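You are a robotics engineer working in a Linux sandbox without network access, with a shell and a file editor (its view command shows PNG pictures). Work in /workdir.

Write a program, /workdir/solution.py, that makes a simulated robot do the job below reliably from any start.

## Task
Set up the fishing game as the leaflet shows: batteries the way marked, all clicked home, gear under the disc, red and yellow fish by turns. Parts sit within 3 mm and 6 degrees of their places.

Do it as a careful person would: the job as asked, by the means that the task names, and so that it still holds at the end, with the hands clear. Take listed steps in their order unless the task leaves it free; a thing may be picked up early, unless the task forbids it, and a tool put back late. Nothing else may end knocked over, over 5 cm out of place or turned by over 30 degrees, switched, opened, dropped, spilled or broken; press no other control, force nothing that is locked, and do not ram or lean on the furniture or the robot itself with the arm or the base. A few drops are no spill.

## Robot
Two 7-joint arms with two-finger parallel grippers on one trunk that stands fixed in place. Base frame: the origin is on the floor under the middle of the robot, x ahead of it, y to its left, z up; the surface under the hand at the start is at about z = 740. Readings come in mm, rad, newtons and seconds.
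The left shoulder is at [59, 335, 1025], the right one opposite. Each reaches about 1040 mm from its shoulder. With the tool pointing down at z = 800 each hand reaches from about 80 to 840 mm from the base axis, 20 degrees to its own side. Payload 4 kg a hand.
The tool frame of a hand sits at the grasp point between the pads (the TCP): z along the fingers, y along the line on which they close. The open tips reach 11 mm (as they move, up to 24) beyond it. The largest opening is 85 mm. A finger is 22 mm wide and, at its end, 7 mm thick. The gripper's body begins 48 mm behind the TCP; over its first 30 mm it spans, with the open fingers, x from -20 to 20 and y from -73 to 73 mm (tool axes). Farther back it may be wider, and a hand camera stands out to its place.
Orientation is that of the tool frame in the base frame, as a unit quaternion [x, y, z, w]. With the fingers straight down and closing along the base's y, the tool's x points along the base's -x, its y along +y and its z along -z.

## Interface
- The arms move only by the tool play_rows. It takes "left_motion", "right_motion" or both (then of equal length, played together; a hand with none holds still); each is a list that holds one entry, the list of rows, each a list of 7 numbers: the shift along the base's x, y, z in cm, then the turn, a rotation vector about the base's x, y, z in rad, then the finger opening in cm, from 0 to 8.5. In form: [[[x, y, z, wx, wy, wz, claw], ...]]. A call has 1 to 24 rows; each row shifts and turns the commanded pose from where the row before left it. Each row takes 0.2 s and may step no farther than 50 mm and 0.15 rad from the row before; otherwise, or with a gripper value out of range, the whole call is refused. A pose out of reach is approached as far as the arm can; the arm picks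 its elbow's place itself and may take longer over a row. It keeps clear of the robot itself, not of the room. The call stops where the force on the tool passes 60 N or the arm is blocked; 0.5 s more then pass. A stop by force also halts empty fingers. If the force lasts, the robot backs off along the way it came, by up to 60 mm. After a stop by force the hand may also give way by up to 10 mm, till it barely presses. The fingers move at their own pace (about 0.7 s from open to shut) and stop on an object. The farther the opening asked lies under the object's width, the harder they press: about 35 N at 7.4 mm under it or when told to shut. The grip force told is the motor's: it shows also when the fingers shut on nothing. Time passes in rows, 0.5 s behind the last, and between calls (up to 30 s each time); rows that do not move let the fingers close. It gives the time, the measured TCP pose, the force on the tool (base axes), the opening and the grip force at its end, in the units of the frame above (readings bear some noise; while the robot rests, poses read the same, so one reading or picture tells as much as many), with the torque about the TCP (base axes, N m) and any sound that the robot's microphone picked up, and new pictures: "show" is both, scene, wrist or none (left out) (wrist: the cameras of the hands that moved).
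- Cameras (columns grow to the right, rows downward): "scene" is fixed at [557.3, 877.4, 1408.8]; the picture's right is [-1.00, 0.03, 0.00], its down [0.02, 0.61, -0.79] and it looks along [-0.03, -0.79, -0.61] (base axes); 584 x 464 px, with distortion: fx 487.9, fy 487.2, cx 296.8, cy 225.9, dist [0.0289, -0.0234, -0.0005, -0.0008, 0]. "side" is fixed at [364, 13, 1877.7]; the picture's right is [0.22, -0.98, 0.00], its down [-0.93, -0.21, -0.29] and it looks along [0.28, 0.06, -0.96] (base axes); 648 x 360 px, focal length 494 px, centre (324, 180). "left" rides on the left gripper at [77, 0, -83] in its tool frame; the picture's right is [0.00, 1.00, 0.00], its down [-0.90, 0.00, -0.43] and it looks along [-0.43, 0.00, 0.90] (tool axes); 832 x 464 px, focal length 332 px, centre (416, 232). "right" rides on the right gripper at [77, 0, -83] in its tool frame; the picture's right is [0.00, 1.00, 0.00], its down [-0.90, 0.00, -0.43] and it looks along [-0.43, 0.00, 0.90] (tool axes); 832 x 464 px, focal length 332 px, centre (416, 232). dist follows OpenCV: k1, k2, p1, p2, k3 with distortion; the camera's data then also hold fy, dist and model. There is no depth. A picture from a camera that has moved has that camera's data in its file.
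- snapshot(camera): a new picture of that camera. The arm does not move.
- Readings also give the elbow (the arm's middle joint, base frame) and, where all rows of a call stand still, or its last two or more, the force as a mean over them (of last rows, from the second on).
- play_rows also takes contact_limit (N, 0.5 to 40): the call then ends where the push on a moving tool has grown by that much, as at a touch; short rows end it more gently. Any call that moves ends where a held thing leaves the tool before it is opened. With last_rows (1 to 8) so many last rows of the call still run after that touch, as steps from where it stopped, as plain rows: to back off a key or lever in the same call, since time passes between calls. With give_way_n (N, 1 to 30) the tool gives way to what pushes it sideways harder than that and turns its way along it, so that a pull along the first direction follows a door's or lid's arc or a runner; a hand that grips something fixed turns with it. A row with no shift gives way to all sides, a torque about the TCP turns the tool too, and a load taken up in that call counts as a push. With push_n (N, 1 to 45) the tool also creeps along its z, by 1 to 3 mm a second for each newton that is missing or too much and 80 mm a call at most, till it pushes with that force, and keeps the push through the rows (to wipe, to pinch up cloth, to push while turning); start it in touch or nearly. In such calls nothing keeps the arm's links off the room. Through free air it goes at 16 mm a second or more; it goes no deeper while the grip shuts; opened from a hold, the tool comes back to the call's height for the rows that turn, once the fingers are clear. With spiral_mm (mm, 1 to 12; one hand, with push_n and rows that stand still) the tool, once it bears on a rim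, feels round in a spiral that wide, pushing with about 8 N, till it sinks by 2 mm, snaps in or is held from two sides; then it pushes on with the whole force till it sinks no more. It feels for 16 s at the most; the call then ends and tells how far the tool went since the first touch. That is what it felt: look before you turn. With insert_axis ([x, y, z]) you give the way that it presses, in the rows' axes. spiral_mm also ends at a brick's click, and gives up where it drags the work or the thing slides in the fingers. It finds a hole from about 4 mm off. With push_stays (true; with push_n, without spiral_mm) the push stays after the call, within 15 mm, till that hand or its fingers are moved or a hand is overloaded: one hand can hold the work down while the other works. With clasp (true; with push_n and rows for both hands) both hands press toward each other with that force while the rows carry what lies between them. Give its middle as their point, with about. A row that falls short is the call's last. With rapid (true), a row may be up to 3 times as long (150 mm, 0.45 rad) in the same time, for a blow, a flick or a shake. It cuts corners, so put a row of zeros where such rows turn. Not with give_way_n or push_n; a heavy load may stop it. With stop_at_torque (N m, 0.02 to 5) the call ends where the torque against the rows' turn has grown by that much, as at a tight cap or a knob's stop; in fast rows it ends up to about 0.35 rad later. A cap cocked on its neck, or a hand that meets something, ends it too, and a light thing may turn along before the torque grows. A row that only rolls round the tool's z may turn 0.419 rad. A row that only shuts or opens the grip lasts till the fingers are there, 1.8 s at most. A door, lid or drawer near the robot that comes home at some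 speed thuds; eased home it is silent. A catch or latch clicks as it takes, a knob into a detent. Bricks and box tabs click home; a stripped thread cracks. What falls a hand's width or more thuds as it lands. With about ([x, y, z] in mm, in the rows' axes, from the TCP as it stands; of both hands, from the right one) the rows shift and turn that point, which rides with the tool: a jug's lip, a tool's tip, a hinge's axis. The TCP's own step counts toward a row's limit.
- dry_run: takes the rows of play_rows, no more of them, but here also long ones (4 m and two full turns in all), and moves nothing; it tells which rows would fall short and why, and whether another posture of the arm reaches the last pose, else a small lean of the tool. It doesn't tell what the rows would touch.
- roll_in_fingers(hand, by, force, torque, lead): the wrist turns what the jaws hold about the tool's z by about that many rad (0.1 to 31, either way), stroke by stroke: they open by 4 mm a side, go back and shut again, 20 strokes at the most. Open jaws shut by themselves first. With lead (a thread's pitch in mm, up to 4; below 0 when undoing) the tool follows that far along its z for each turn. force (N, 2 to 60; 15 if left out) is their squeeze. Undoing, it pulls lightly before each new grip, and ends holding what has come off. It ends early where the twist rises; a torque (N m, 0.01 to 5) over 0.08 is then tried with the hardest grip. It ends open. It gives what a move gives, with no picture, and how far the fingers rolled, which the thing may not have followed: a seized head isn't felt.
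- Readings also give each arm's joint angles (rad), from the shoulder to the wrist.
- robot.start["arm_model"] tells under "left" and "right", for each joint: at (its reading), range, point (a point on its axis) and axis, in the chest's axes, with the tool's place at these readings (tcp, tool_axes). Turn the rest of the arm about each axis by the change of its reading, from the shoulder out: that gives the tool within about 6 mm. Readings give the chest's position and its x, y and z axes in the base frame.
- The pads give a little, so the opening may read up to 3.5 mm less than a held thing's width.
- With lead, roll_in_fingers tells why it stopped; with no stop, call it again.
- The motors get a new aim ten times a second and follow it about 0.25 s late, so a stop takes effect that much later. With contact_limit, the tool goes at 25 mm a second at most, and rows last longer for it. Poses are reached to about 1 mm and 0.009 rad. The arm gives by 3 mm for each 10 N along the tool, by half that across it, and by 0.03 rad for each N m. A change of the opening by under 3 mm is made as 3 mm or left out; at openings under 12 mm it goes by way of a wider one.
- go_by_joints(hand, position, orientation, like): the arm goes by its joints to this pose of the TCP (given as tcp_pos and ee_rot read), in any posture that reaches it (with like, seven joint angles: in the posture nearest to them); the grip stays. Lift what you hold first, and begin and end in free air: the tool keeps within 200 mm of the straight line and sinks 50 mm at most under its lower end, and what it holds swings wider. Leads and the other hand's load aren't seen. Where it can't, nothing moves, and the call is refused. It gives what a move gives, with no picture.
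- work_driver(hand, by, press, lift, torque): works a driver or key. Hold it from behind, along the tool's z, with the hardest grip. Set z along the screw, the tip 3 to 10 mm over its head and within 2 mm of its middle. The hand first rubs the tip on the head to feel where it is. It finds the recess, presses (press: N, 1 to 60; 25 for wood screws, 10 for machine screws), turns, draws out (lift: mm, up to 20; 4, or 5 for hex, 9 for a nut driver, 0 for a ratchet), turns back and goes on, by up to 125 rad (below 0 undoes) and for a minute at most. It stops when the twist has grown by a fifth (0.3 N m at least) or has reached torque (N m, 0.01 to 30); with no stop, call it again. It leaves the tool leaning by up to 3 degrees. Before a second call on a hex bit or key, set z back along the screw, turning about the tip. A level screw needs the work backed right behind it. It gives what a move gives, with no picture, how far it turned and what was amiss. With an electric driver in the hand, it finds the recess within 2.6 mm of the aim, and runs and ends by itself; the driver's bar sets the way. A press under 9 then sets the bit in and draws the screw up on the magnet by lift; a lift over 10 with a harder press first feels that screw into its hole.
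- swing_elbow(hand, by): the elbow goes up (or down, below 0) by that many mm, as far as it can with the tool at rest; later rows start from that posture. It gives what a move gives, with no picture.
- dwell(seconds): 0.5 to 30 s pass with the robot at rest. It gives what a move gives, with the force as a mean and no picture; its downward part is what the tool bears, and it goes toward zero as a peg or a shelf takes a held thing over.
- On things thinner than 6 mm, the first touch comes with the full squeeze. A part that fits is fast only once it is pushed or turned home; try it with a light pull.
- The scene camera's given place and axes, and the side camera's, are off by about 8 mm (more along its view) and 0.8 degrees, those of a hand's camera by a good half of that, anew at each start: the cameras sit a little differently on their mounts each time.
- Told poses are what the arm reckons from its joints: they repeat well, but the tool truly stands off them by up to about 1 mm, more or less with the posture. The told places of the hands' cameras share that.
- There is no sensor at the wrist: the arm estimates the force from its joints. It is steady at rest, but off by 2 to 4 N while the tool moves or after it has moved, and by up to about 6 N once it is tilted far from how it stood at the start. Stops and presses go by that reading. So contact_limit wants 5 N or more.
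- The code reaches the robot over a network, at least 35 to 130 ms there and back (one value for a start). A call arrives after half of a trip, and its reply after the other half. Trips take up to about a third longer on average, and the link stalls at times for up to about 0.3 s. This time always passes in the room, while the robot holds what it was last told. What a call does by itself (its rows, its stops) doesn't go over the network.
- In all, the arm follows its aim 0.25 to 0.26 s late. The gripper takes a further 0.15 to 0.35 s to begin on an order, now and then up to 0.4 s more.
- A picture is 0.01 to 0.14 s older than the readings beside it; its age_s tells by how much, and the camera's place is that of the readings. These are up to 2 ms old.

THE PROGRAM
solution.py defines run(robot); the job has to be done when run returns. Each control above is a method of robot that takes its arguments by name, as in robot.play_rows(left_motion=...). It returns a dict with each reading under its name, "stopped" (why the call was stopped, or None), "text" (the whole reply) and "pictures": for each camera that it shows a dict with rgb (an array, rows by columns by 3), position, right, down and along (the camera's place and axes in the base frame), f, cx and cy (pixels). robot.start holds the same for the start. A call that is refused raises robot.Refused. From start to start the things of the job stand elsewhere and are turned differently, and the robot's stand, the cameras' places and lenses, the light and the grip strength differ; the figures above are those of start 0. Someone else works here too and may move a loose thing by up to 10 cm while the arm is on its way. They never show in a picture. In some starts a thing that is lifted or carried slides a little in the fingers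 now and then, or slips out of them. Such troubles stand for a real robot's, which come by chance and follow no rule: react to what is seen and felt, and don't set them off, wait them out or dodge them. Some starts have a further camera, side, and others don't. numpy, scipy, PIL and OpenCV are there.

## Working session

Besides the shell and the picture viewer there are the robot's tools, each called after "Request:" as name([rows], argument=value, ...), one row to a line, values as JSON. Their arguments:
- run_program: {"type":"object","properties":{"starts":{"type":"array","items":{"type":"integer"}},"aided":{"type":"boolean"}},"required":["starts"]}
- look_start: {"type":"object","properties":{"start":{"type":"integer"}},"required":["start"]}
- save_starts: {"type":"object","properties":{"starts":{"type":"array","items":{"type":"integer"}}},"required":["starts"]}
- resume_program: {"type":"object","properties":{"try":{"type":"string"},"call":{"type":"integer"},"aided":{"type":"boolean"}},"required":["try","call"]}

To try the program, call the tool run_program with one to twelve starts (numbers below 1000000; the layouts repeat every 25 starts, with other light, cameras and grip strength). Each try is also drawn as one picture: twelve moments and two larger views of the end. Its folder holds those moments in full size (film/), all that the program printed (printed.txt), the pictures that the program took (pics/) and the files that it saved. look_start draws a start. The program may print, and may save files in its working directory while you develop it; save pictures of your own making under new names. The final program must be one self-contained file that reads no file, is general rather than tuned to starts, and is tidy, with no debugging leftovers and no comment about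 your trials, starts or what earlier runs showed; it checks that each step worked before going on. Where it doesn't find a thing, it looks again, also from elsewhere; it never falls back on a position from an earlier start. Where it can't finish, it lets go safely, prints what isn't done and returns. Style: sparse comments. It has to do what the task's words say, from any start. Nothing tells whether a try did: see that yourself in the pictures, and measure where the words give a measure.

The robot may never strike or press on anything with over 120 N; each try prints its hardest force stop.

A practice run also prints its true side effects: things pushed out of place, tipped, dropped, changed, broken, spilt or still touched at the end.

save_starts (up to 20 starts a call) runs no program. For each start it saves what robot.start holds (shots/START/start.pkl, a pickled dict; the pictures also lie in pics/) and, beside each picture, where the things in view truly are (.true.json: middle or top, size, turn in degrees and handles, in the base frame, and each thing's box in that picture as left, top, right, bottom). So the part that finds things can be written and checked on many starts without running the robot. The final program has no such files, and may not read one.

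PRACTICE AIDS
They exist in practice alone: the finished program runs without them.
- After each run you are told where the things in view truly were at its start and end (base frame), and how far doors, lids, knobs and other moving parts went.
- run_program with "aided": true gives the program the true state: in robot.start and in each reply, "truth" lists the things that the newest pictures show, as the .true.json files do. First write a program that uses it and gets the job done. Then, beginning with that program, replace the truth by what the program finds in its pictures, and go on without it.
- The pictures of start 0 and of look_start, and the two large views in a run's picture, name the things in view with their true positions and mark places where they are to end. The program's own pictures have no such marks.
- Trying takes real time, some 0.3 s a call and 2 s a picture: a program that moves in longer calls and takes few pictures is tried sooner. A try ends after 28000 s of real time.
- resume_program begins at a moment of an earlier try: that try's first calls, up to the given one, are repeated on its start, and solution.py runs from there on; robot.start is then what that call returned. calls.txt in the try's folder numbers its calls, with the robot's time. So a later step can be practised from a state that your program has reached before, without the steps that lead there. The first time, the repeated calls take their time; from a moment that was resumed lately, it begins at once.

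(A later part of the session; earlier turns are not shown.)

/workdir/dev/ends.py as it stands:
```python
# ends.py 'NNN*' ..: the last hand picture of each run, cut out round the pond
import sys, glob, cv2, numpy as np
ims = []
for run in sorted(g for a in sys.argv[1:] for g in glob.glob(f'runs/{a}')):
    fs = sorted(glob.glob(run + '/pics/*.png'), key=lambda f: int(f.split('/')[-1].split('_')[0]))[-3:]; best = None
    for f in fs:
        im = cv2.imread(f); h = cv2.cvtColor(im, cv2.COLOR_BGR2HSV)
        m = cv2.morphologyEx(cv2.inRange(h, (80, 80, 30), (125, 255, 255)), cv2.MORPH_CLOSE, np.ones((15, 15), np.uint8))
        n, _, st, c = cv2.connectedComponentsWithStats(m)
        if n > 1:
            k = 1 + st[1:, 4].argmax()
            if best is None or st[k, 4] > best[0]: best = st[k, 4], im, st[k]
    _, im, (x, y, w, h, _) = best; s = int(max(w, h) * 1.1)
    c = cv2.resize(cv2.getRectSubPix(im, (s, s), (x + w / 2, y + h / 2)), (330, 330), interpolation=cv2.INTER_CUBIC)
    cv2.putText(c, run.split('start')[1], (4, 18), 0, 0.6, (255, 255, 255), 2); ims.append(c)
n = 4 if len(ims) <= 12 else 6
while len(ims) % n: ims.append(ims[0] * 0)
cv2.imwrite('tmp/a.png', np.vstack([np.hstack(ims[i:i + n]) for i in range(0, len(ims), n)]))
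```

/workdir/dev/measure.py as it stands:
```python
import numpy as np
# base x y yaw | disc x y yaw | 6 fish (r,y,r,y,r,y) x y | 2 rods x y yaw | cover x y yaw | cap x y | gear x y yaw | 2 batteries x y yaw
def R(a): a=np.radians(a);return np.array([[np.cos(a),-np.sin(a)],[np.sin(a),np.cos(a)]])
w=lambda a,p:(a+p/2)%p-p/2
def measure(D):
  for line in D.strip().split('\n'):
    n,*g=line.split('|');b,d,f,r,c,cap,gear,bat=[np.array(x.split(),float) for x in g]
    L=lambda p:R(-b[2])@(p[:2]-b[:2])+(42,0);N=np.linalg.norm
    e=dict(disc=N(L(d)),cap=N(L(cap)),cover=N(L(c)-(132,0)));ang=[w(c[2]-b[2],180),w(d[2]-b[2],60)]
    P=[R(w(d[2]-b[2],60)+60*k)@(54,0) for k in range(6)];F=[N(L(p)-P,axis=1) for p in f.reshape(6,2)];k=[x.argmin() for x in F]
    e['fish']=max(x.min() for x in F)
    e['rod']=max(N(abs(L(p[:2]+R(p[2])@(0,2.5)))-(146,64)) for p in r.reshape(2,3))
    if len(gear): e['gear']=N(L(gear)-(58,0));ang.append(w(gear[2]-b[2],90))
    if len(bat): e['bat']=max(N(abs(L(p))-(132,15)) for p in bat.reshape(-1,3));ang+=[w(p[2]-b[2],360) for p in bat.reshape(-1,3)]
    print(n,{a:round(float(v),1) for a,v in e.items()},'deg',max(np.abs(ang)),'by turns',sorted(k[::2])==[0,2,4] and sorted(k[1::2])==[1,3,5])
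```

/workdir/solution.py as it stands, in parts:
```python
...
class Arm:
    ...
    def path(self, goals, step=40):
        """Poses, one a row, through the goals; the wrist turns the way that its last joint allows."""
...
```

View /workdir/tmp/a.png

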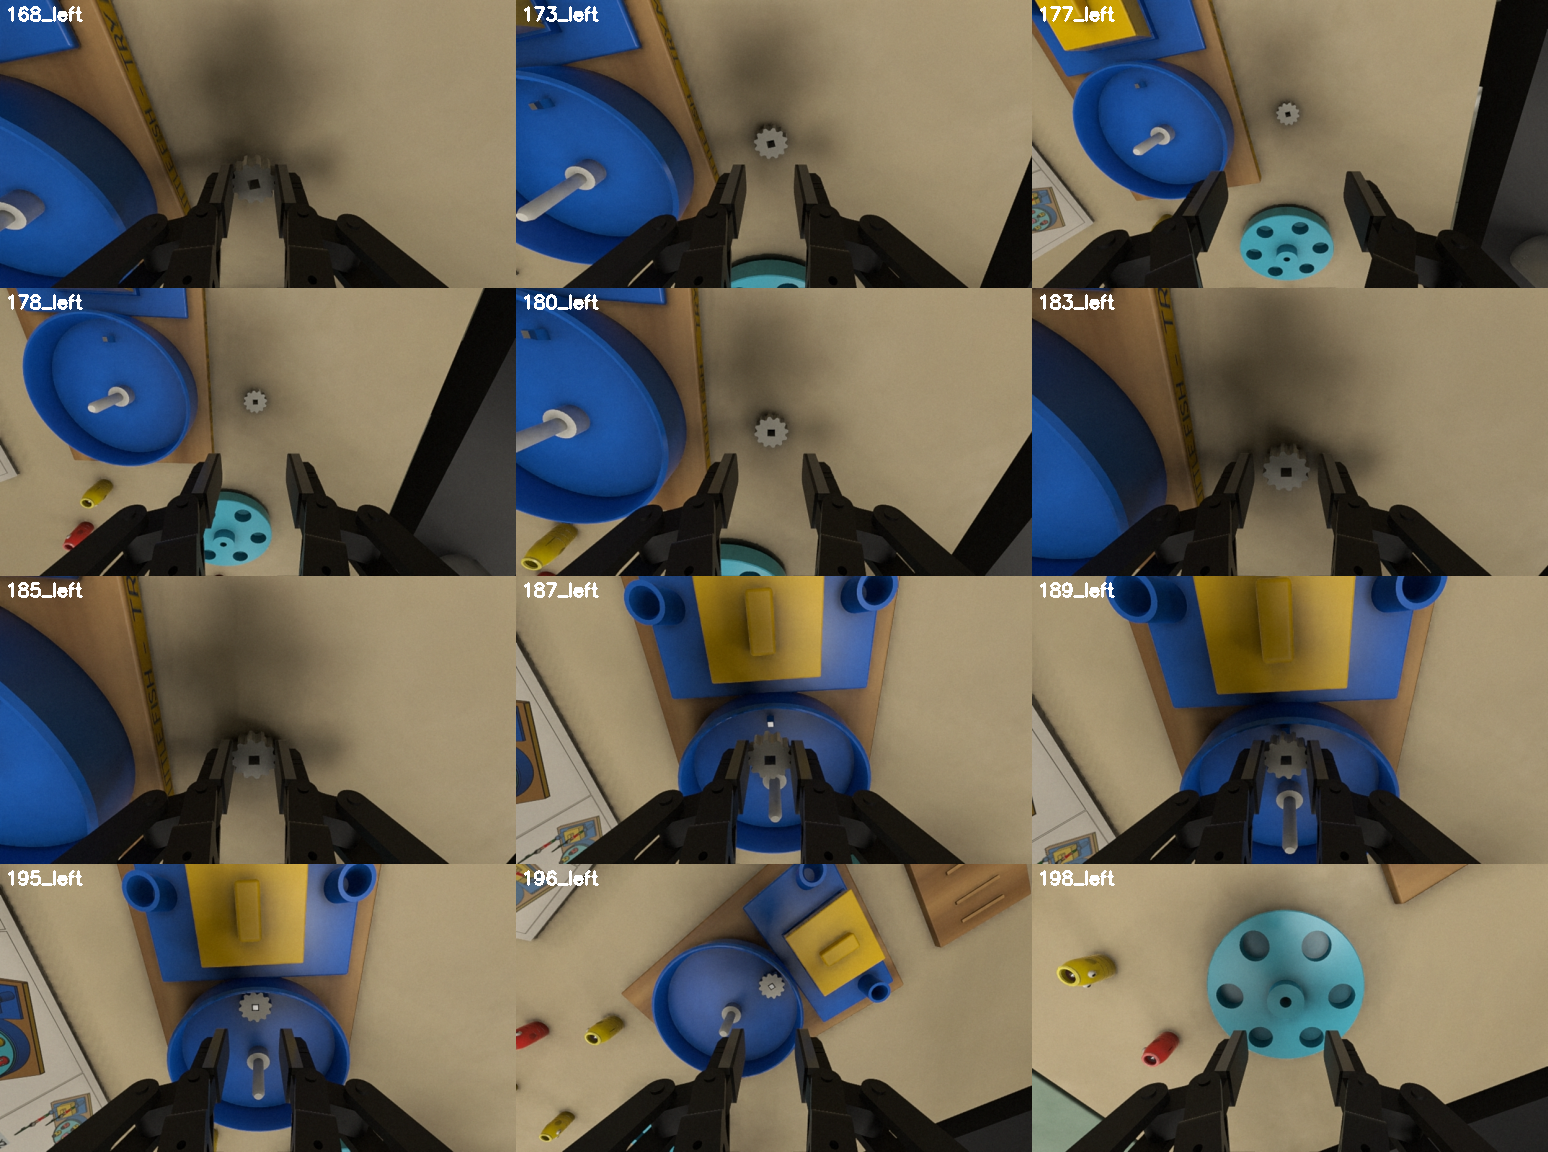

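Request:
run_program(starts=[3024,3025,3026,3027,3028,3029,3030,3031,3032,3033,3034,3035])

```text
start 3024: the program ran to its end; ended at 711 s after 312 calls; force stops 0; side effects: none; picture: runs/046_start3024/film.png
truly, at the start (base frame, mm): fishing game base middle [464.0, -52.0, 776.0], turned -172.0 degrees; drive gear middle [568.0, -348.0, 745.0], turned 59.0 degrees; pond disc middle [531.0, 224.0, 760.0], turned -92.0 degrees; red toy fish middle [672.0, 213.0, 760.0], turned -49.0 degrees; yellow toy fish middle [791.0, 59.0, 760.0], turned -102.0 degrees; red toy fish middle [754.0, 244.0, 760.0], turned -20.0 degrees; yellow toy fish middle [585.0, 413.0, 760.0], turned -14.0 degrees; red toy fish middle [778.0, 407.0, 760.0], turned -94.0 degrees; yellow toy fish middle [819.0, 168.0, 760.0], turned -51.0 degrees; toy fishing rod middle [664.0, -237.0, 820.0], turned -108.0 degrees; toy fishing rod middle [647.0, -290.0, 820.0], turned -108.0 degrees; round battery middle [650.0, -386.0, 753.0], turned 117.0 degrees; round battery middle [514.0, -412.0, 753.0], turned -94.0 degrees; battery cover middle [740.0, -452.0, 758.0], turned 148.0 degrees; hub cap middle [769.0, -161.0, 749.0], turned 89.0 degrees; parts holder middle [607.0, -248.0, 760.0], turned -108.0 degrees
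truly, at the end (base frame, mm): fishing game base middle [464.0, -52.0, 776.0], turned -172.0 degrees; drive gear middle [449.0, -54.0, 765.0], turned -174.0 degrees; pond disc middle [506.0, -47.0, 783.0], turned -112.0 degrees; red toy fish middle [453.0, -54.0, 795.0], turned -171.0 degrees; yellow toy fish middle [559.0, -39.0, 795.0], turned -171.0 degrees; red toy fish middle [526.0, 3.0, 795.0], turned -169.0 degrees; yellow toy fish middle [485.0, -97.0, 795.0], turned -176.0 degrees; red toy fish middle [539.0, -89.0, 795.0], turned -174.0 degrees; yellow toy fish middle [472.0, -4.0, 795.0], turned -172.0 degrees; toy fishing rod middle [351.0, -1.0, 830.0], turned -169.0 degrees; toy fishing rod middle [370.0, -128.0, 830.0], turned -175.0 degrees; round battery middle [373.0, -50.0, 773.0], turned -172.0 degrees; round battery middle [377.0, -80.0, 773.0], turned -172.0 degrees; battery cover middle [375.0, -65.0, 786.0], turned -171.0 degrees; hub cap middle [506.0, -46.0, 814.0], turned 98.0 degrees; parts holder middle [607.0, -248.0, 760.0], turned -108.0 degrees

start 3025: the program ran to its end; ended at 918 s after 403 calls; force stops 0; side effects: none; picture: runs/046_start3025/film.png
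truly, at the start (base frame, mm): fishing game base middle [660.0, 31.0, 776.0], turned -1.0 degrees; drive gear middle [548.0, -182.0, 745.0], turned 152.0 degrees; pond disc middle [531.0, 250.0, 760.0], turned -56.0 degrees; red toy fish middle [705.0, 251.0, 760.0], turned -62.0 degrees; yellow toy fish middle [750.0, 196.0, 760.0], turned -113.0 degrees; red toy fish middle [691.0, 395.0, 760.0], turned -59.0 degrees; yellow toy fish middle [539.0, 475.0, 760.0], turned -135.0 degrees; red toy fish middle [748.0, 367.0, 760.0], turned 152.0 degrees; yellow toy fish middle [849.0, 415.0, 760.0], turned 150.0 degrees; toy fishing rod middle [715.0, -208.0, 820.0], turned -88.0 degrees; toy fishing rod middle [716.0, -264.0, 820.0], turned -88.0 degrees; round battery middle [739.0, -425.0, 753.0], turned 21.0 degrees; round battery middle [717.0, -345.0, 753.0], turned -37.0 degrees; battery cover middle [803.0, -195.0, 758.0], turned 108.0 degrees; hub cap middle [894.0, -239.0, 749.0], turned -29.0 degrees; parts holder middle [664.0, -238.0, 760.0], turned -88.0 degrees
truly, at the end (base frame, mm): fishing game base middle [661.0, 31.0, 776.0], turned -1.0 degrees; pond disc middle [618.0, 32.0, 783.0], turned -60.0 degrees; red toy fish middle [592.0, 79.0, 795.0], turned 4.0 degrees; yellow toy fish middle [565.0, 32.0, 795.0], turned 0.0 degrees; red toy fish middle [673.0, 33.0, 795.0], turned -2.0 degrees; yellow toy fish middle [646.0, 80.0, 795.0], turned -9.0 degrees; red toy fish middle [591.0, -15.0, 795.0], turned 1.0 degrees; yellow toy fish middle [645.0, -15.0, 795.0], turned 0.0 degrees; toy fishing rod middle [764.0, -37.0, 830.0], turned 29.0 degrees; toy fishing rod middle [766.0, 91.0, 830.0], turned -2.0 degrees; round battery middle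 [751.0, 45.0, 773.0], turned -1.0 degrees; round battery middle [750.0, 15.0, 773.0], turned -1.0 degrees; battery cover middle [750.0, 30.0, 786.0], turned -1.0 degrees; hub cap middle [619.0, 32.0, 814.0], turned -29.0 degrees; parts holder middle [664.0, -238.0, 760.0], turned -88.0 degrees
Trying again: the rod cannot be lined up as it is held.

start 3026: the program ran to its end; ended at 779 s after 343 calls; force stops 0; side effects: none; picture: runs/046_start3026/film.png
truly, at the start (base frame, mm): fishing game base middle [425.0, -30.0, 776.0], turned 4.0 degrees; drive gear middle [779.0, -278.0, 745.0], turned 59.0 degrees; pond disc middle [498.0, 216.0, 760.0], turned -18.0 degrees; red toy fish middle [727.0, 116.0, 760.0], turned 31.0 degrees; yellow toy fish middle [723.0, 201.0, 760.0], turned -73.0 degrees; red toy fish middle [799.0, 157.0, 760.0], turned -180.0 degrees; yellow toy fish middle [592.0, 365.0, 760.0], turned 138.0 degrees; red toy fish middle [564.0, 455.0, 760.0], turned 88.0 degrees; yellow toy fish middle [696.0, 297.0, 760.0], turned -164.0 degrees; toy fishing rod middle [579.0, -242.0, 820.0], turned -124.0 degrees; toy fishing rod middle [548.0, -289.0, 820.0], turned -124.0 degrees; round battery middle [714.0, -66.0, 753.0], turned -11.0 degrees; round battery middle [775.0, -172.0, 753.0], turned -87.0 degrees; battery cover middle [854.0, -406.0, 758.0], turned 171.0 degrees; hub cap middle [589.0, -391.0, 749.0], turned -54.0 degrees; parts holder middle [520.0, -237.0, 760.0], turned -124.0 degrees
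truly, at the end (base frame, mm): fishing game base middle [425.0, -30.0, 776.0], turned 4.0 degrees; drive gear middle [441.0, -29.0, 765.0], turned 94.0 degrees; pond disc middle [383.0, -33.0, 783.0], turned 4.0 degrees; red toy fish middle [353.0, 11.0, 795.0], turned 1.0 degrees; yellow toy fish middle [407.0, 15.0, 795.0], turned 6.0 degrees; red toy fish middle [359.0, -83.0, 795.0], turned 4.0 degrees; yellow toy fish middle [330.0, -38.0, 795.0], turned 2.0 degrees; red toy fish middle [437.0, -30.0, 795.0], turned 3.0 degrees; yellow toy fish middle [414.0, -79.0, 795.0], turned 6.0 degrees; toy fishing rod middle [533.0, -89.0, 830.0], turned -1.0 degrees; toy fishing rod middle [524.0, 38.0, 830.0], turned -3.0 degrees; round battery middle [513.0, -9.0, 773.0], turned 4.0 degrees; round battery middle [516.0, -39.0, 773.0], turned 4.0 degrees; battery cover middle [514.0, -24.0, 786.0], turned -176.0 degrees; hub cap middle [383.0, -33.0, 814.0], turned -52.0 degrees; parts holder middle [521.0, -237.0, 760.0], turned -124.0 degrees
The gear does not sit in its place.

start 3027: the program ran to its end; ended at 746 s after 341 calls; force stops 0; side effects: none; picture: runs/046_start3027/film.png
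truly, at the start (base frame, mm): fishing game base middle [528.0, -94.0, 776.0], turned -90.0 degrees; drive gear middle [699.0, -411.0, 745.0], turned 161.0 degrees; pond disc middle [574.0, 152.0, 760.0], turned 88.0 degrees; red toy fish middle [782.0, -180.0, 760.0], turned -39.0 degrees; yellow toy fish middle [829.0, 141.0, 760.0], turned -78.0 degrees; red toy fish middle [722.0, 60.0, 760.0], turned -51.0 degrees; yellow toy fish middle [483.0, 266.0, 760.0], turned 7.0 degrees; red toy fish middle [575.0, 350.0, 760.0], turned -119.0 degrees; yellow toy fish middle [747.0, 140.0, 760.0], turned -58.0 degrees; toy fishing rod middle [682.0, -274.0, 820.0], turned -89.0 degrees; toy fishing rod middle [684.0, -330.0, 820.0], turned -89.0 degrees; round battery middle [629.0, -461.0, 753.0], turned 162.0 degrees; round battery middle [692.0, -199.0, 753.0], turned 60.0 degrees; battery cover middle [342.0, -304.0, 758.0], turned -89.0 degrees; hub cap middle [484.0, -320.0, 749.0], turned -177.0 degrees; parts holder middle [631.0, -303.0, 760.0], turned -89.0 degrees
truly, at the end (base frame, mm): fishing game base middle [528.0, -93.0, 776.0], turned -90.0 degrees; drive gear middle [528.0, -109.0, 765.0], turned 1.0 degrees; pond disc middle [528.0, -51.0, 783.0], turned 92.0 degrees; red toy fish middle [481.0, -26.0, 795.0], turned -85.0 degrees; yellow toy fish middle [483.0, -80.0, 795.0], turned -85.0 degrees; red toy fish middle [574.0, -23.0, 795.0], turned -86.0 degrees; yellow toy fish middle [576.0, -77.0, 795.0], turned -89.0 degrees; red toy fish middle [530.0, -104.0, 795.0], turned 21.0 degrees; yellow toy fish middle [527.0, 2.0, 795.0], turned -90.0 degrees; toy fishing rod middle [461.0, -197.0, 830.0], turned -91.0 degrees; toy fishing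 rod middle [588.0, -197.0, 830.0], turned -91.0 degrees; round battery middle [543.0, -183.0, 773.0], turned -89.0 degrees; round battery middle [513.0, -183.0, 773.0], turned -90.0 degrees; battery cover middle [528.0, -183.0, 786.0], turned -90.0 degrees; hub cap middle [528.0, -51.0, 814.0], turned -171.0 degrees; parts holder middle [632.0, -303.0, 760.0], turned -89.0 degrees
Trying again: the gear has slipped out of the fingers.

start 3028: the program ran to its end; ended at 723 s after 322 calls; force stops 0; side effects: none; picture: runs/046_start3028/film.png
truly, at the start (base frame, mm): fishing game base middle [465.0, -192.0, 776.0], turned 14.0 degrees; drive gear middle [662.0, -123.0, 745.0], turned 75.0 degrees; pond disc middle [404.0, 84.0, 760.0], turned -156.0 degrees; red toy fish middle [777.0, -76.0, 760.0], turned 116.0 degrees; yellow toy fish middle [719.0, 29.0, 760.0], turned -134.0 degrees; red toy fish middle [787.0, 176.0, 760.0], turned 96.0 degrees; yellow toy fish middle [433.0, 234.0, 760.0], turned -54.0 degrees; red toy fish middle [506.0, 241.0, 760.0], turned -47.0 degrees; yellow toy fish middle [721.0, 259.0, 760.0], turned -48.0 degrees; toy fishing rod middle [665.0, -374.0, 820.0], turned -85.0 degrees; toy fishing rod middle [670.0, -430.0, 820.0], turned -85.0 degrees; round battery middle [727.0, -253.0, 753.0], turned -26.0 degrees; round battery middle [650.0, -12.0, 753.0], turned -52.0 degrees; battery cover middle [677.0, -514.0, 758.0], turned -95.0 degrees; hub cap middle [901.0, -389.0, 749.0], turned 128.0 degrees; parts holder middle [616.0, -406.0, 760.0], turned -85.0 degrees
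truly, at the end (base frame, mm): fishing game base middle [465.0, -192.0, 776.0], turned 14.0 degrees; drive gear middle [481.0, -188.0, 765.0], turned 105.0 degrees; pond disc middle [425.0, -202.0, 783.0], turned -165.0 degrees; red toy fish middle [410.0, -254.0, 795.0], turned 16.0 degrees; yellow toy fish middle [372.0, -216.0, 795.0], turned 12.0 degrees; red toy fish middle [387.0, -164.0, 795.0], turned 14.0 degrees; yellow toy fish middle [438.0, -150.0, 795.0], turned 18.0 degrees; red toy fish middle [476.0, -189.0, 795.0], turned 16.0 degrees; yellow toy fish middle [462.0, -241.0, 795.0], turned 14.0 degrees; toy fishing rod middle [551.0, -107.0, 830.0], turned 20.0 degrees; toy fishing rod middle [582.0, -231.0, 830.0], turned 3.0 degrees; round battery middle [549.0, -155.0, 773.0], turned 14.0 degrees; round battery middle [556.0, -185.0, 773.0], turned 14.0 degrees; battery cover middle [553.0, -170.0, 786.0], turned 14.0 degrees; hub cap middle [425.0, -202.0, 814.0], turned 53.0 degrees; parts holder middle [616.0, -406.0, 760.0], turned -85.0 degrees
Trying again: the cover has slipped out of the fingers.

start 3029: the program ran to its end; ended at 654 s after 295 calls; force stops 0; side effects: none; picture: runs/046_start3029/film.png
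truly, at the start (base frame, mm): fishing game base middle [502.0, -81.0, 776.0], turned 7.0 degrees; drive gear middle [645.0, -387.0, 745.0], turned -136.0 degrees; pond disc middle [463.0, 170.0, 760.0], turned -100.0 degrees; red toy fish middle [792.0, -45.0, 760.0], turned -91.0 degrees; yellow toy fish middle [715.0, 78.0, 760.0], turned -21.0 degrees; red toy fish middle [651.0, 268.0, 760.0], turned 109.0 degrees; yellow toy fish middle [458.0, 310.0, 760.0], turned -170.0 degrees; red toy fish middle [705.0, 295.0, 760.0], turned -85.0 degrees; yellow toy fish middle [657.0, 390.0, 760.0], turned 118.0 degrees; toy fishing rod middle [640.0, -246.0, 820.0], turned -90.0 degrees; toy fishing rod middle [640.0, -302.0, 820.0], turned -90.0 degrees; round battery middle [465.0, -269.0, 753.0], turned -74.0 degrees; round battery middle [614.0, -483.0, 753.0], turned -16.0 degrees; battery cover middle [536.0, -518.0, 758.0], turned -1.0 degrees; hub cap middle [706.0, -340.0, 749.0], turned -92.0 degrees; parts holder middle [589.0, -274.0, 760.0], turned -90.0 degrees
truly, at the end (base frame, mm): fishing game base middle [502.0, -81.0, 776.0], turned 7.0 degrees; drive gear middle [519.0, -79.0, 765.0], turned -84.0 degrees; pond disc middle [461.0, -85.0, 783.0], turned -113.0 degrees; red toy fish middle [440.0, -135.0, 795.0], turned 8.0 degrees; yellow toy fish middle [494.0, -128.0, 795.0], turned 9.0 degrees; red toy fish middle [428.0, -43.0, 795.0], turned 6.0 degrees; yellow toy fish middle [406.0, -92.0, 795.0], turned 2.0 degrees; red toy fish middle [514.0, -78.0, 795.0], turned 12.0 degrees; yellow toy fish middle [482.0, -36.0, 795.0], turned 10.0 degrees; toy fishing rod middle [598.0, -8.0, 830.0], turned -5.0 degrees; toy fishing rod middle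 [615.0, -134.0, 830.0], turned 39.0 degrees; round battery middle [590.0, -56.0, 773.0], turned 6.0 degrees; battery cover middle [592.0, -71.0, 786.0], turned 7.0 degrees; hub cap middle [461.0, -86.0, 814.0], turned -97.0 degrees; parts holder middle [589.0, -274.0, 760.0], turned -90.0 degrees

start 3030: the program ran to its end; ended at 668 s after 308 calls; force stops 0; side effects: none; picture: runs/046_start3030/film.png
truly, at the start (base frame, mm): fishing game base middle [622.0, -79.0, 776.0], turned -87.0 degrees; drive gear middle [455.0, -88.0, 745.0], turned 43.0 degrees; pond disc middle [499.0, 209.0, 760.0], turned -71.0 degrees; red toy fish middle [765.0, 113.0, 760.0], turned -147.0 degrees; yellow toy fish middle [714.0, 163.0, 760.0], turned -83.0 degrees; red toy fish middle [673.0, 216.0, 760.0], turned -82.0 degrees; yellow toy fish middle [516.0, 400.0, 760.0], turned -16.0 degrees; red toy fish middle [608.0, 363.0, 760.0], turned -99.0 degrees; yellow toy fish middle [765.0, 310.0, 760.0], turned 174.0 degrees; toy fishing rod middle [671.0, -267.0, 820.0], turned -90.0 degrees; toy fishing rod middle [672.0, -323.0, 820.0], turned -90.0 degrees; round battery middle [460.0, -27.0, 753.0], turned -95.0 degrees; round battery middle [784.0, -320.0, 753.0], turned 26.0 degrees; battery cover middle [553.0, -410.0, 758.0], turned 123.0 degrees; hub cap middle [749.0, -486.0, 749.0], turned 6.0 degrees; parts holder middle [620.0, -295.0, 760.0], turned -90.0 degrees
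truly, at the end (base frame, mm): fishing game base middle [622.0, -79.0, 776.0], turned -87.0 degrees; drive gear middle [623.0, -94.0, 765.0], turned 4.0 degrees; pond disc middle [620.0, -37.0, 783.0], turned -86.0 degrees; red toy fish middle [573.0, -13.0, 795.0], turned -84.0 degrees; yellow toy fish middle [669.0, -60.0, 795.0], turned -84.0 degrees; red toy fish middle [666.0, -6.0, 795.0], turned -79.0 degrees; yellow toy fish middle [617.0, 17.0, 795.0], turned -85.0 degrees; red toy fish middle [624.0, -90.0, 795.0], turned -83.0 degrees; yellow toy fish middle [576.0, -67.0, 795.0], turned -89.0 degrees; toy fishing rod middle [561.0, -186.0, 830.0], turned -91.0 degrees; toy fishing rod middle [690.0, -179.0, 830.0], turned -78.0 degrees; round battery middle [642.0, -168.0, 773.0], turned -86.0 degrees; round battery middle [612.0, -169.0, 773.0], turned -86.0 degrees; battery cover middle [627.0, -169.0, 786.0], turned 93.0 degrees; hub cap middle [620.0, -37.0, 814.0], turned 13.0 degrees; parts holder middle [620.0, -295.0, 760.0], turned -90.0 degrees

start 3031: the program ran to its end; ended at 667 s after 298 calls; force stops 0; side effects: none; picture: runs/046_start3031/film.png
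truly, at the start (base frame, mm): fishing game base middle [541.0, 12.0, 776.0], turned 171.0 degrees; drive gear middle [696.0, -363.0, 745.0], turned -2.0 degrees; pond disc middle [585.0, 305.0, 760.0], turned -73.0 degrees; red toy fish middle [759.0, 191.0, 760.0], turned -107.0 degrees; yellow toy fish middle [722.0, 261.0, 760.0], turned 98.0 degrees; red toy fish middle [828.0, 269.0, 760.0], turned 112.0 degrees; yellow toy fish middle [328.0, 280.0, 760.0], turned -65.0 degrees; red toy fish middle [580.0, 485.0, 760.0], turned 174.0 degrees; yellow toy fish middle [723.0, 395.0, 760.0], turned -55.0 degrees; toy fishing rod middle [579.0, -211.0, 820.0], turned -117.0 degrees; toy fishing rod middle [553.0, -261.0, 820.0], turned -117.0 degrees; round battery middle [818.0, -300.0, 753.0], turned 168.0 degrees; round battery middle [751.0, -382.0, 753.0], turned -99.0 degrees; battery cover middle [713.0, -236.0, 758.0], turned 180.0 degrees; hub cap middle [609.0, -334.0, 749.0], turned 63.0 degrees; parts holder middle [520.0, -213.0, 760.0], turned -117.0 degrees
truly, at the end (base frame, mm): fishing game base middle [542.0, 12.0, 776.0], turned 171.0 degrees; drive gear middle [526.0, 15.0, 765.0], turned -13.0 degrees; pond disc middle [583.0, 5.0, 783.0], turned -70.0 degrees; red toy fish middle [601.0, -47.0, 795.0], turned 168.0 degrees; yellow toy fish middle [548.0, -37.0, 795.0], turned 170.0 degrees; red toy fish middle [618.0, 46.0, 795.0], turned 175.0 degrees; yellow toy fish middle [564.0, 56.0, 795.0], turned 175.0 degrees; red toy fish middle [530.0, 14.0, 795.0], turned -129.0 degrees; yellow toy fish middle [637.0, -5.0, 795.0], turned 173.0 degrees; toy fishing rod middle [429.0, -31.0, 830.0], turned 168.0 degrees; toy fishing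 rod middle [451.0, 94.0, 830.0], turned 142.0 degrees; round battery middle [455.0, 42.0, 773.0], turned 171.0 degrees; round battery middle [450.0, 12.0, 773.0], turned 170.0 degrees; battery cover middle [453.0, 27.0, 786.0], turned 170.0 degrees; hub cap middle [583.0, 5.0, 814.0], turned 18.0 degrees; parts holder middle [520.0, -213.0, 760.0], turned -117.0 degrees

start 3032: the program ran to its end; ended at 719 s after 302 calls; force stops 0; side effects: none; picture: runs/046_start3032/film.png
truly, at the start (base frame, mm): fishing game base middle [632.0, 19.0, 776.0], turned 90.0 degrees; drive gear middle [540.0, -332.0, 745.0], turned 146.0 degrees; pond disc middle [498.0, 322.0, 760.0], turned -103.0 degrees; red toy fish middle [753.0, 235.0, 760.0], turned 51.0 degrees; yellow toy fish middle [675.0, 190.0, 760.0], turned 93.0 degrees; red toy fish middle [771.0, 387.0, 760.0], turned 57.0 degrees; yellow toy fish middle [530.0, 502.0, 760.0], turned -172.0 degrees; red toy fish middle [576.0, 525.0, 760.0], turned 96.0 degrees; yellow toy fish middle [572.0, 458.0, 760.0], turned 93.0 degrees; toy fishing rod middle [695.0, -203.0, 820.0], turned -111.0 degrees; toy fishing rod middle [674.0, -255.0, 820.0], turned -111.0 degrees; round battery middle [488.0, 28.0, 753.0], turned 159.0 degrees; round battery middle [639.0, -398.0, 753.0], turned 53.0 degrees; battery cover middle [429.0, -69.0, 758.0], turned -50.0 degrees; hub cap middle [460.0, -168.0, 749.0], turned 113.0 degrees; parts holder middle [637.0, -210.0, 760.0], turned -111.0 degrees
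truly, at the end (base frame, mm): fishing game base middle [632.0, 19.0, 776.0], turned 90.0 degrees; pond disc middle [632.0, -23.0, 783.0], turned -89.0 degrees; red toy fish middle [586.0, -50.0, 795.0], turned 86.0 degrees; yellow toy fish middle [585.0, 3.0, 795.0], turned 89.0 degrees; red toy fish middle [680.0, -50.0, 795.0], turned 88.0 degrees; yellow toy fish middle [678.0, 4.0, 795.0], turned 134.0 degrees; red toy fish middle [632.0, 30.0, 795.0], turned 95.0 degrees; yellow toy fish middle [633.0, -77.0, 795.0], turned 92.0 degrees; toy fishing rod middle [693.0, 125.0, 830.0], turned -111.0 degrees; toy fishing rod middle [570.0, 123.0, 830.0], turned 82.0 degrees; round battery middle [617.0, 109.0, 773.0], turned 90.0 degrees; round battery middle [647.0, 109.0, 773.0], turned 90.0 degrees; battery cover middle [632.0, 109.0, 786.0], turned -90.0 degrees; hub cap middle [632.0, -23.0, 815.0], turned 119.0 degrees; parts holder middle [636.0, -211.0, 760.0], turned -111.0 degrees

start 3033: the program ran to its end; ended at 683 s after 305 calls; force stops 0; side effects: none; picture: runs/046_start3033/film.png
truly, at the start (base frame, mm): fishing game base middle [451.0, -150.0, 776.0], turned -1.0 degrees; drive gear middle [699.0, -354.0, 745.0], turned -152.0 degrees; pond disc middle [507.0, 83.0, 760.0], turned -146.0 degrees; red toy fish middle [722.0, -57.0, 760.0], turned -4.0 degrees; yellow toy fish middle [726.0, 140.0, 760.0], turned -174.0 degrees; red toy fish middle [708.0, 15.0, 760.0], turned -129.0 degrees; yellow toy fish middle [519.0, 279.0, 760.0], turned 26.0 degrees; red toy fish middle [647.0, 313.0, 760.0], turned 11.0 degrees; yellow toy fish middle [704.0, 217.0, 760.0], turned -52.0 degrees; toy fishing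 rod middle [528.0, -320.0, 820.0], turned -80.0 degrees; toy fishing rod middle [538.0, -375.0, 820.0], turned -80.0 degrees; round battery middle [650.0, -266.0, 753.0], turned -56.0 degrees; round battery middle [675.0, -192.0, 753.0], turned 135.0 degrees; battery cover middle [458.0, -555.0, 758.0], turned 76.0 degrees; hub cap middle [662.0, -550.0, 749.0], turned 111.0 degrees; parts holder middle [482.0, -357.0, 760.0], turned -80.0 degrees
truly, at the end (base frame, mm): fishing game base middle [451.0, -150.0, 776.0], turned -1.0 degrees; drive gear middle [467.0, -150.0, 765.0], turned 180.0 degrees; pond disc middle [409.0, -149.0, 783.0], turned -121.0 degrees; red toy fish middle [381.0, -102.0, 795.0], turned 0.0 degrees; yellow toy fish middle [435.0, -196.0, 795.0], turned -5.0 degrees; red toy fish middle [382.0, -196.0, 795.0], turned 0.0 degrees; yellow toy fish middle [436.0, -103.0, 795.0], turned -3.0 degrees; red toy fish middle [463.0, -150.0, 795.0], turned -3.0 degrees; yellow toy fish middle [355.0, -148.0, 795.0], turned -1.0 degrees; toy fishing rod middle [555.0, -89.0, 830.0], turned -12.0 degrees; toy fishing rod middle [556.0, -216.0, 830.0], turned 54.0 degrees; round battery middle [541.0, -136.0, 773.0], turned 0.0 degrees; round battery middle [541.0, -166.0, 773.0], turned 0.0 degrees; battery cover middle [541.0, -151.0, 786.0], turned 0.0 degrees; hub cap middle [409.0, -149.0, 814.0], turned 113.0 degrees; parts holder middle [482.0, -356.0, 760.0], turned -79.0 degrees

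start 3034: the program ran to its end; ended at 693 s after 309 calls; force stops 0; side effects: none; picture: runs/046_start3034/film.png
truly, at the start (base frame, mm): fishing game base middle [526.0, -37.0, 776.0], turned -13.0 degrees; drive gear middle [744.0, -288.0, 745.0], turned -142.0 degrees; pond disc middle [545.0, 222.0, 760.0], turned -19.0 degrees; red toy fish middle [819.0, 133.0, 760.0], turned 35.0 degrees; yellow toy fish middle [680.0, 211.0, 760.0], turned -60.0 degrees; red toy fish middle [739.0, 221.0, 760.0], turned 76.0 degrees; yellow toy fish middle [679.0, 341.0, 760.0], turned 35.0 degrees; red toy fish middle [535.0, 511.0, 760.0], turned -165.0 degrees; yellow toy fish middle [797.0, 493.0, 760.0], turned -164.0 degrees; toy fishing rod middle [654.0, -238.0, 820.0], turned -99.0 degrees; toy fishing rod middle [645.0, -293.0, 820.0], turned -99.0 degrees; round battery middle [401.0, -221.0, 753.0], turned 121.0 degrees; round battery middle [748.0, -177.0, 753.0], turned 33.0 degrees; battery cover middle [540.0, -381.0, 758.0], turned -10.0 degrees; hub cap middle [812.0, -14.0, 749.0], turned 173.0 degrees; parts holder middle [599.0, -257.0, 760.0], turned -99.0 degrees
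truly, at the end (base frame, mm): fishing game base middle [526.0, -37.0, 776.0], turned -13.0 degrees; drive gear middle [542.0, -41.0, 765.0], turned -103.0 degrees; pond disc middle [486.0, -28.0, 783.0], turned -13.0 degrees; red toy fish middle [449.0, -68.0, 795.0], turned -12.0 degrees; yellow toy fish middle [522.0, 12.0, 795.0], turned -12.0 degrees; red toy fish middle [470.0, 23.0, 795.0], turned -10.0 degrees; yellow toy fish middle [433.0, -16.0, 795.0], turned -11.0 degrees; red toy fish middle [538.0, -40.0, 795.0], turned -12.0 degrees; yellow toy fish middle [501.0, -80.0, 795.0], turned -10.0 degrees; toy fishing rod middle [613.0, -126.0, 830.0], turned -5.0 degrees; toy fishing rod middle [641.0, -2.0, 830.0], turned -18.0 degrees; round battery middle [617.0, -43.0, 773.0], turned -13.0 degrees; round battery middle [611.0, -73.0, 773.0], turned -13.0 degrees; battery cover middle [614.0, -58.0, 786.0], turned -13.0 degrees; hub cap middle [485.0, -28.0, 814.0], turned 151.0 degrees; parts holder middle [599.0, -257.0, 760.0], turned -99.0 degrees

start 3035: the program ran to its end; ended at 711 s after 317 calls; force stops 0; side effects: none; picture: runs/046_start3035/film.png
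truly, at the start (base frame, mm): fishing game base middle [651.0, -108.0, 776.0], turned -7.0 degrees; drive gear middle [736.0, -447.0, 745.0], turned 74.0 degrees; pond disc middle [432.0, 169.0, 760.0], turned 146.0 degrees; red toy fish middle [725.0, 47.0, 760.0], turned -77.0 degrees; yellow toy fish middle [605.0, 185.0, 760.0], turned -91.0 degrees; red toy fish middle [750.0, 222.0, 760.0], turned -129.0 degrees; yellow toy fish middle [467.0, 370.0, 760.0], turned 145.0 degrees; red toy fish middle [553.0, 371.0, 760.0], turned 160.0 degrees; yellow toy fish middle [788.0, 305.0, 760.0], turned 175.0 degrees; toy fishing rod middle [531.0, -262.0, 820.0], turned -70.0 degrees; toy fishing rod middle [550.0, -315.0, 820.0], turned -70.0 degrees; round battery middle [449.0, -356.0, 763.0], turned 18.0 degrees; round battery middle [642.0, -285.0, 753.0], turned -90.0 degrees; battery cover middle [822.0, -434.0, 758.0], turned -148.0 degrees; hub cap middle [777.0, -299.0, 749.0], turned -15.0 degrees; parts holder middle [492.0, -306.0, 760.0], turned -70.0 degrees
truly, at the end (base frame, mm): fishing game base middle [651.0, -108.0, 776.0], turned -7.0 degrees; drive gear middle [667.0, -109.0, 765.0], turned 81.0 degrees; pond disc middle [609.0, -103.0, 783.0], turned 175.0 degrees; red toy fish middle [664.0, -107.0, 795.0], turned -9.0 degrees; yellow toy fish middle [640.0, -59.0, 795.0], turned 1.0 degrees; red toy fish middle [578.0, -146.0, 795.0], turned -133.0 degrees; yellow toy fish middle [556.0, -98.0, 795.0], turned -6.0 degrees; red toy fish middle [588.0, -54.0, 795.0], turned -68.0 degrees; yellow toy fish middle [633.0, -152.0, 795.0], turned 128.0 degrees; toy fishing rod middle [745.0, -185.0, 830.0], turned -35.0 degrees; toy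 fishing rod middle [760.0, -57.0, 830.0], turned -41.0 degrees; round battery middle [739.0, -133.0, 773.0], turned -6.0 degrees; round battery middle [742.0, -103.0, 773.0], turned -6.0 degrees; battery cover middle [740.0, -118.0, 786.0], turned 173.0 degrees; hub cap middle [609.0, -103.0, 814.0], turned -19.0 degrees; parts holder middle [492.0, -306.0, 760.0], turned -70.0 degrees
Trying again: the yellow fish is not between the fingers.
```

```bash
cd /workdir && cat > tmp/m46.py <<'EOF'
import sys; sys.path.insert(0,'dev')
from measure import measure, w
measure('''
3024|464 -52 -172|506 -47 -112|453 -54 559 -39 526 3 485 -97 539 -89 472 -4|351 -1 -169 370 -128 -175|375 -65 -171|506 -46|449 -54 -174|373 -50 -172 377 -80 -172
3025|661 31 -1|618 32 -60|592 79 565 32 673 33 646 80 591 -15 645 -15|764 -37 29 766 91 -2|750 30 -1|619 32||751 45 -1 750 15 -1
3026|425 -30 4|383 -33 4|353 11 407 15 359 -83 330 -38 437 -30 414 -79|533 -89 -1 524 38 -3|514 -24 -176|383 -33|441 -29 94|513 -9 4 516 -39 4
3027|528 -93 -90|528 -51 92|481 -26 483 -80 574 -23 576 -77 530 -104 527 2|461 -197 -91 588 -197 -91|528 -183 -90|528 -51|528 -109 1|543 -183 -89 513 -183 -90
3028|465 -192 14|425 -202 -165|410 -254 372 -216 387 -164 438 -150 476 -189 462 -241|551 -107 20 582 -231 3|553 -170 14|425 -202|481 -188 105|549 -155 14 556 -185 14
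3029|502 -81 7|461 -85 -113|440 -135 494 -128 428 -43 406 -92 514 -78 482 -36|598 -8 -5 615 -134 39|592 -71 7|461 -86|519 -79 -84|590 -56 6
3030|622 -79 -87|620 -37 -86|573 -13 669 -60 666 -6 617 17 624 -90 576 -67|561 -186 -91 690 -179 -78|627 -169 93|620 -37|623 -94 4|642 -168 -86 612 -169 -86
3031|542 12 171|583 5 -70|601 -47 548 -37 618 46 564 56 530 14 637 -5|429 -31 168 451 94 142|453 27 170|583 5|526 15 -13|455 42 171 450 12 170
3032|632 19 90|632 -23 -89|586 -50 585 3 680 -50 678 4 632 30 633 -77|693 125 -111 570 123 82|632 109 -90|632 -23||617 109 90 647 109 90
3033|451 -150 -1|409 -149 -121|381 -102 435 -196 382 -196 436 -103 463 -150 355 -148|555 -89 -12 556 -216 54|541 -151 0|409 -149|467 -150 180|541 -136 0 541 -166 0
3034|526 -37 -13|486 -28 -13|449 -68 522 12 470 23 433 -16 538 -40 501 -80|613 -126 -5 641 -2 -18|614 -58 -13|485 -28|542 -41 -103|617 -43 -13 611 -73 -13
3035|651 -108 -7|609 -103 175|664 -107 640 -59 578 -146 556 -98 588 -54 633 -152|745 -185 -35 760 -57 -41|740 -118 173|609 -103|667 -109 81|739 -133 -6 742 -103 -6
''')
EOF
python3 tmp/m46.py; python3 dev/ends.py '046*'; grep -n "does not sit in its place" solution.py; wc -l src/*
```

```text
3024 {'disc': 0.9, 'cap': 0.4, 'cover': 0.5, 'fish': 0.9, 'rod': 0.7, 'gear': 0.9, 'bat': 0.6} deg 2.0 by turns True
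3025 {'disc': 1.0, 'cap': 0.3, 'cover': 1.1, 'fish': 1.5, 'rod': 1.1, 'bat': 0.9} deg 1.0 by turns True
3026 {'disc': 0.1, 'cap': 0.1, 'cover': 0.8, 'fish': 1.6, 'rod': 0.6, 'gear': 0.1, 'bat': 0.8} deg 0.0 by turns True
3027 {'disc': 0.0, 'cap': 0.0, 'cover': 0.0, 'fish': 1.3, 'rod': 1.5, 'gear': 0.0, 'bat': 0.0} deg 2.0 by turns True
3028 {'disc': 0.8, 'cap': 0.8, 'cover': 0.7, 'fish': 0.9, 'rod': 0.6, 'gear': 0.5, 'bat': 0.7} deg 1.0 by turns True
3029 {'disc': 1.3, 'cap': 0.7, 'cover': 1.2, 'fish': 1.7, 'rod': 1.1, 'gear': 1.1, 'bat': 1.0} deg 1.0 by turns True
3030 {'disc': 0.2, 'cap': 0.2, 'cover': 0.3, 'fish': 1.8, 'rod': 1.5, 'gear': 1.0, 'bat': 0.7} deg 1.0 by turns True
3031 {'disc': 0.6, 'cap': 0.6, 'cover': 0.9, 'fish': 1.9, 'rod': 1.7, 'gear': 0.5, 'bat': 1.2} deg 4.0 by turns True
3032 {'disc': 0.0, 'cap': 0.0, 'cover': 0.0, 'fish': 1.4, 'rod': 1.3, 'bat': 0.0} deg 1.0 by turns True
3033 {'disc': 0.3, 'cap': 0.3, 'cover': 0.6, 'fish': 1.8, 'rod': 1.4, 'gear': 0.3, 'bat': 0.6} deg 1.0 by turns True
3034 {'disc': 1.0, 'cap': 0.5, 'cover': 0.8, 'fish': 1.3, 'rod': 1.6, 'gear': 0.6, 'bat': 1.3} deg 0.0 by turns True
3035 {'disc': 0.3, 'cap': 0.3, 'cover': 1.0, 'fish': 1.5, 'rod': 2.1, 'gear': 1.0, 'bat': 1.1} deg 2.0 by turns True
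2055:        print(f"The {part.kind.name} does not sit in its place.")
   129 src/10_geometry.py
   162 src/20_parts.py
   253 src/30_vision.py
   584 src/35_scene.py
   156 src/40_arm.py
   297 src/50_plan.py
   568 src/60_job.py
  2149 total
```

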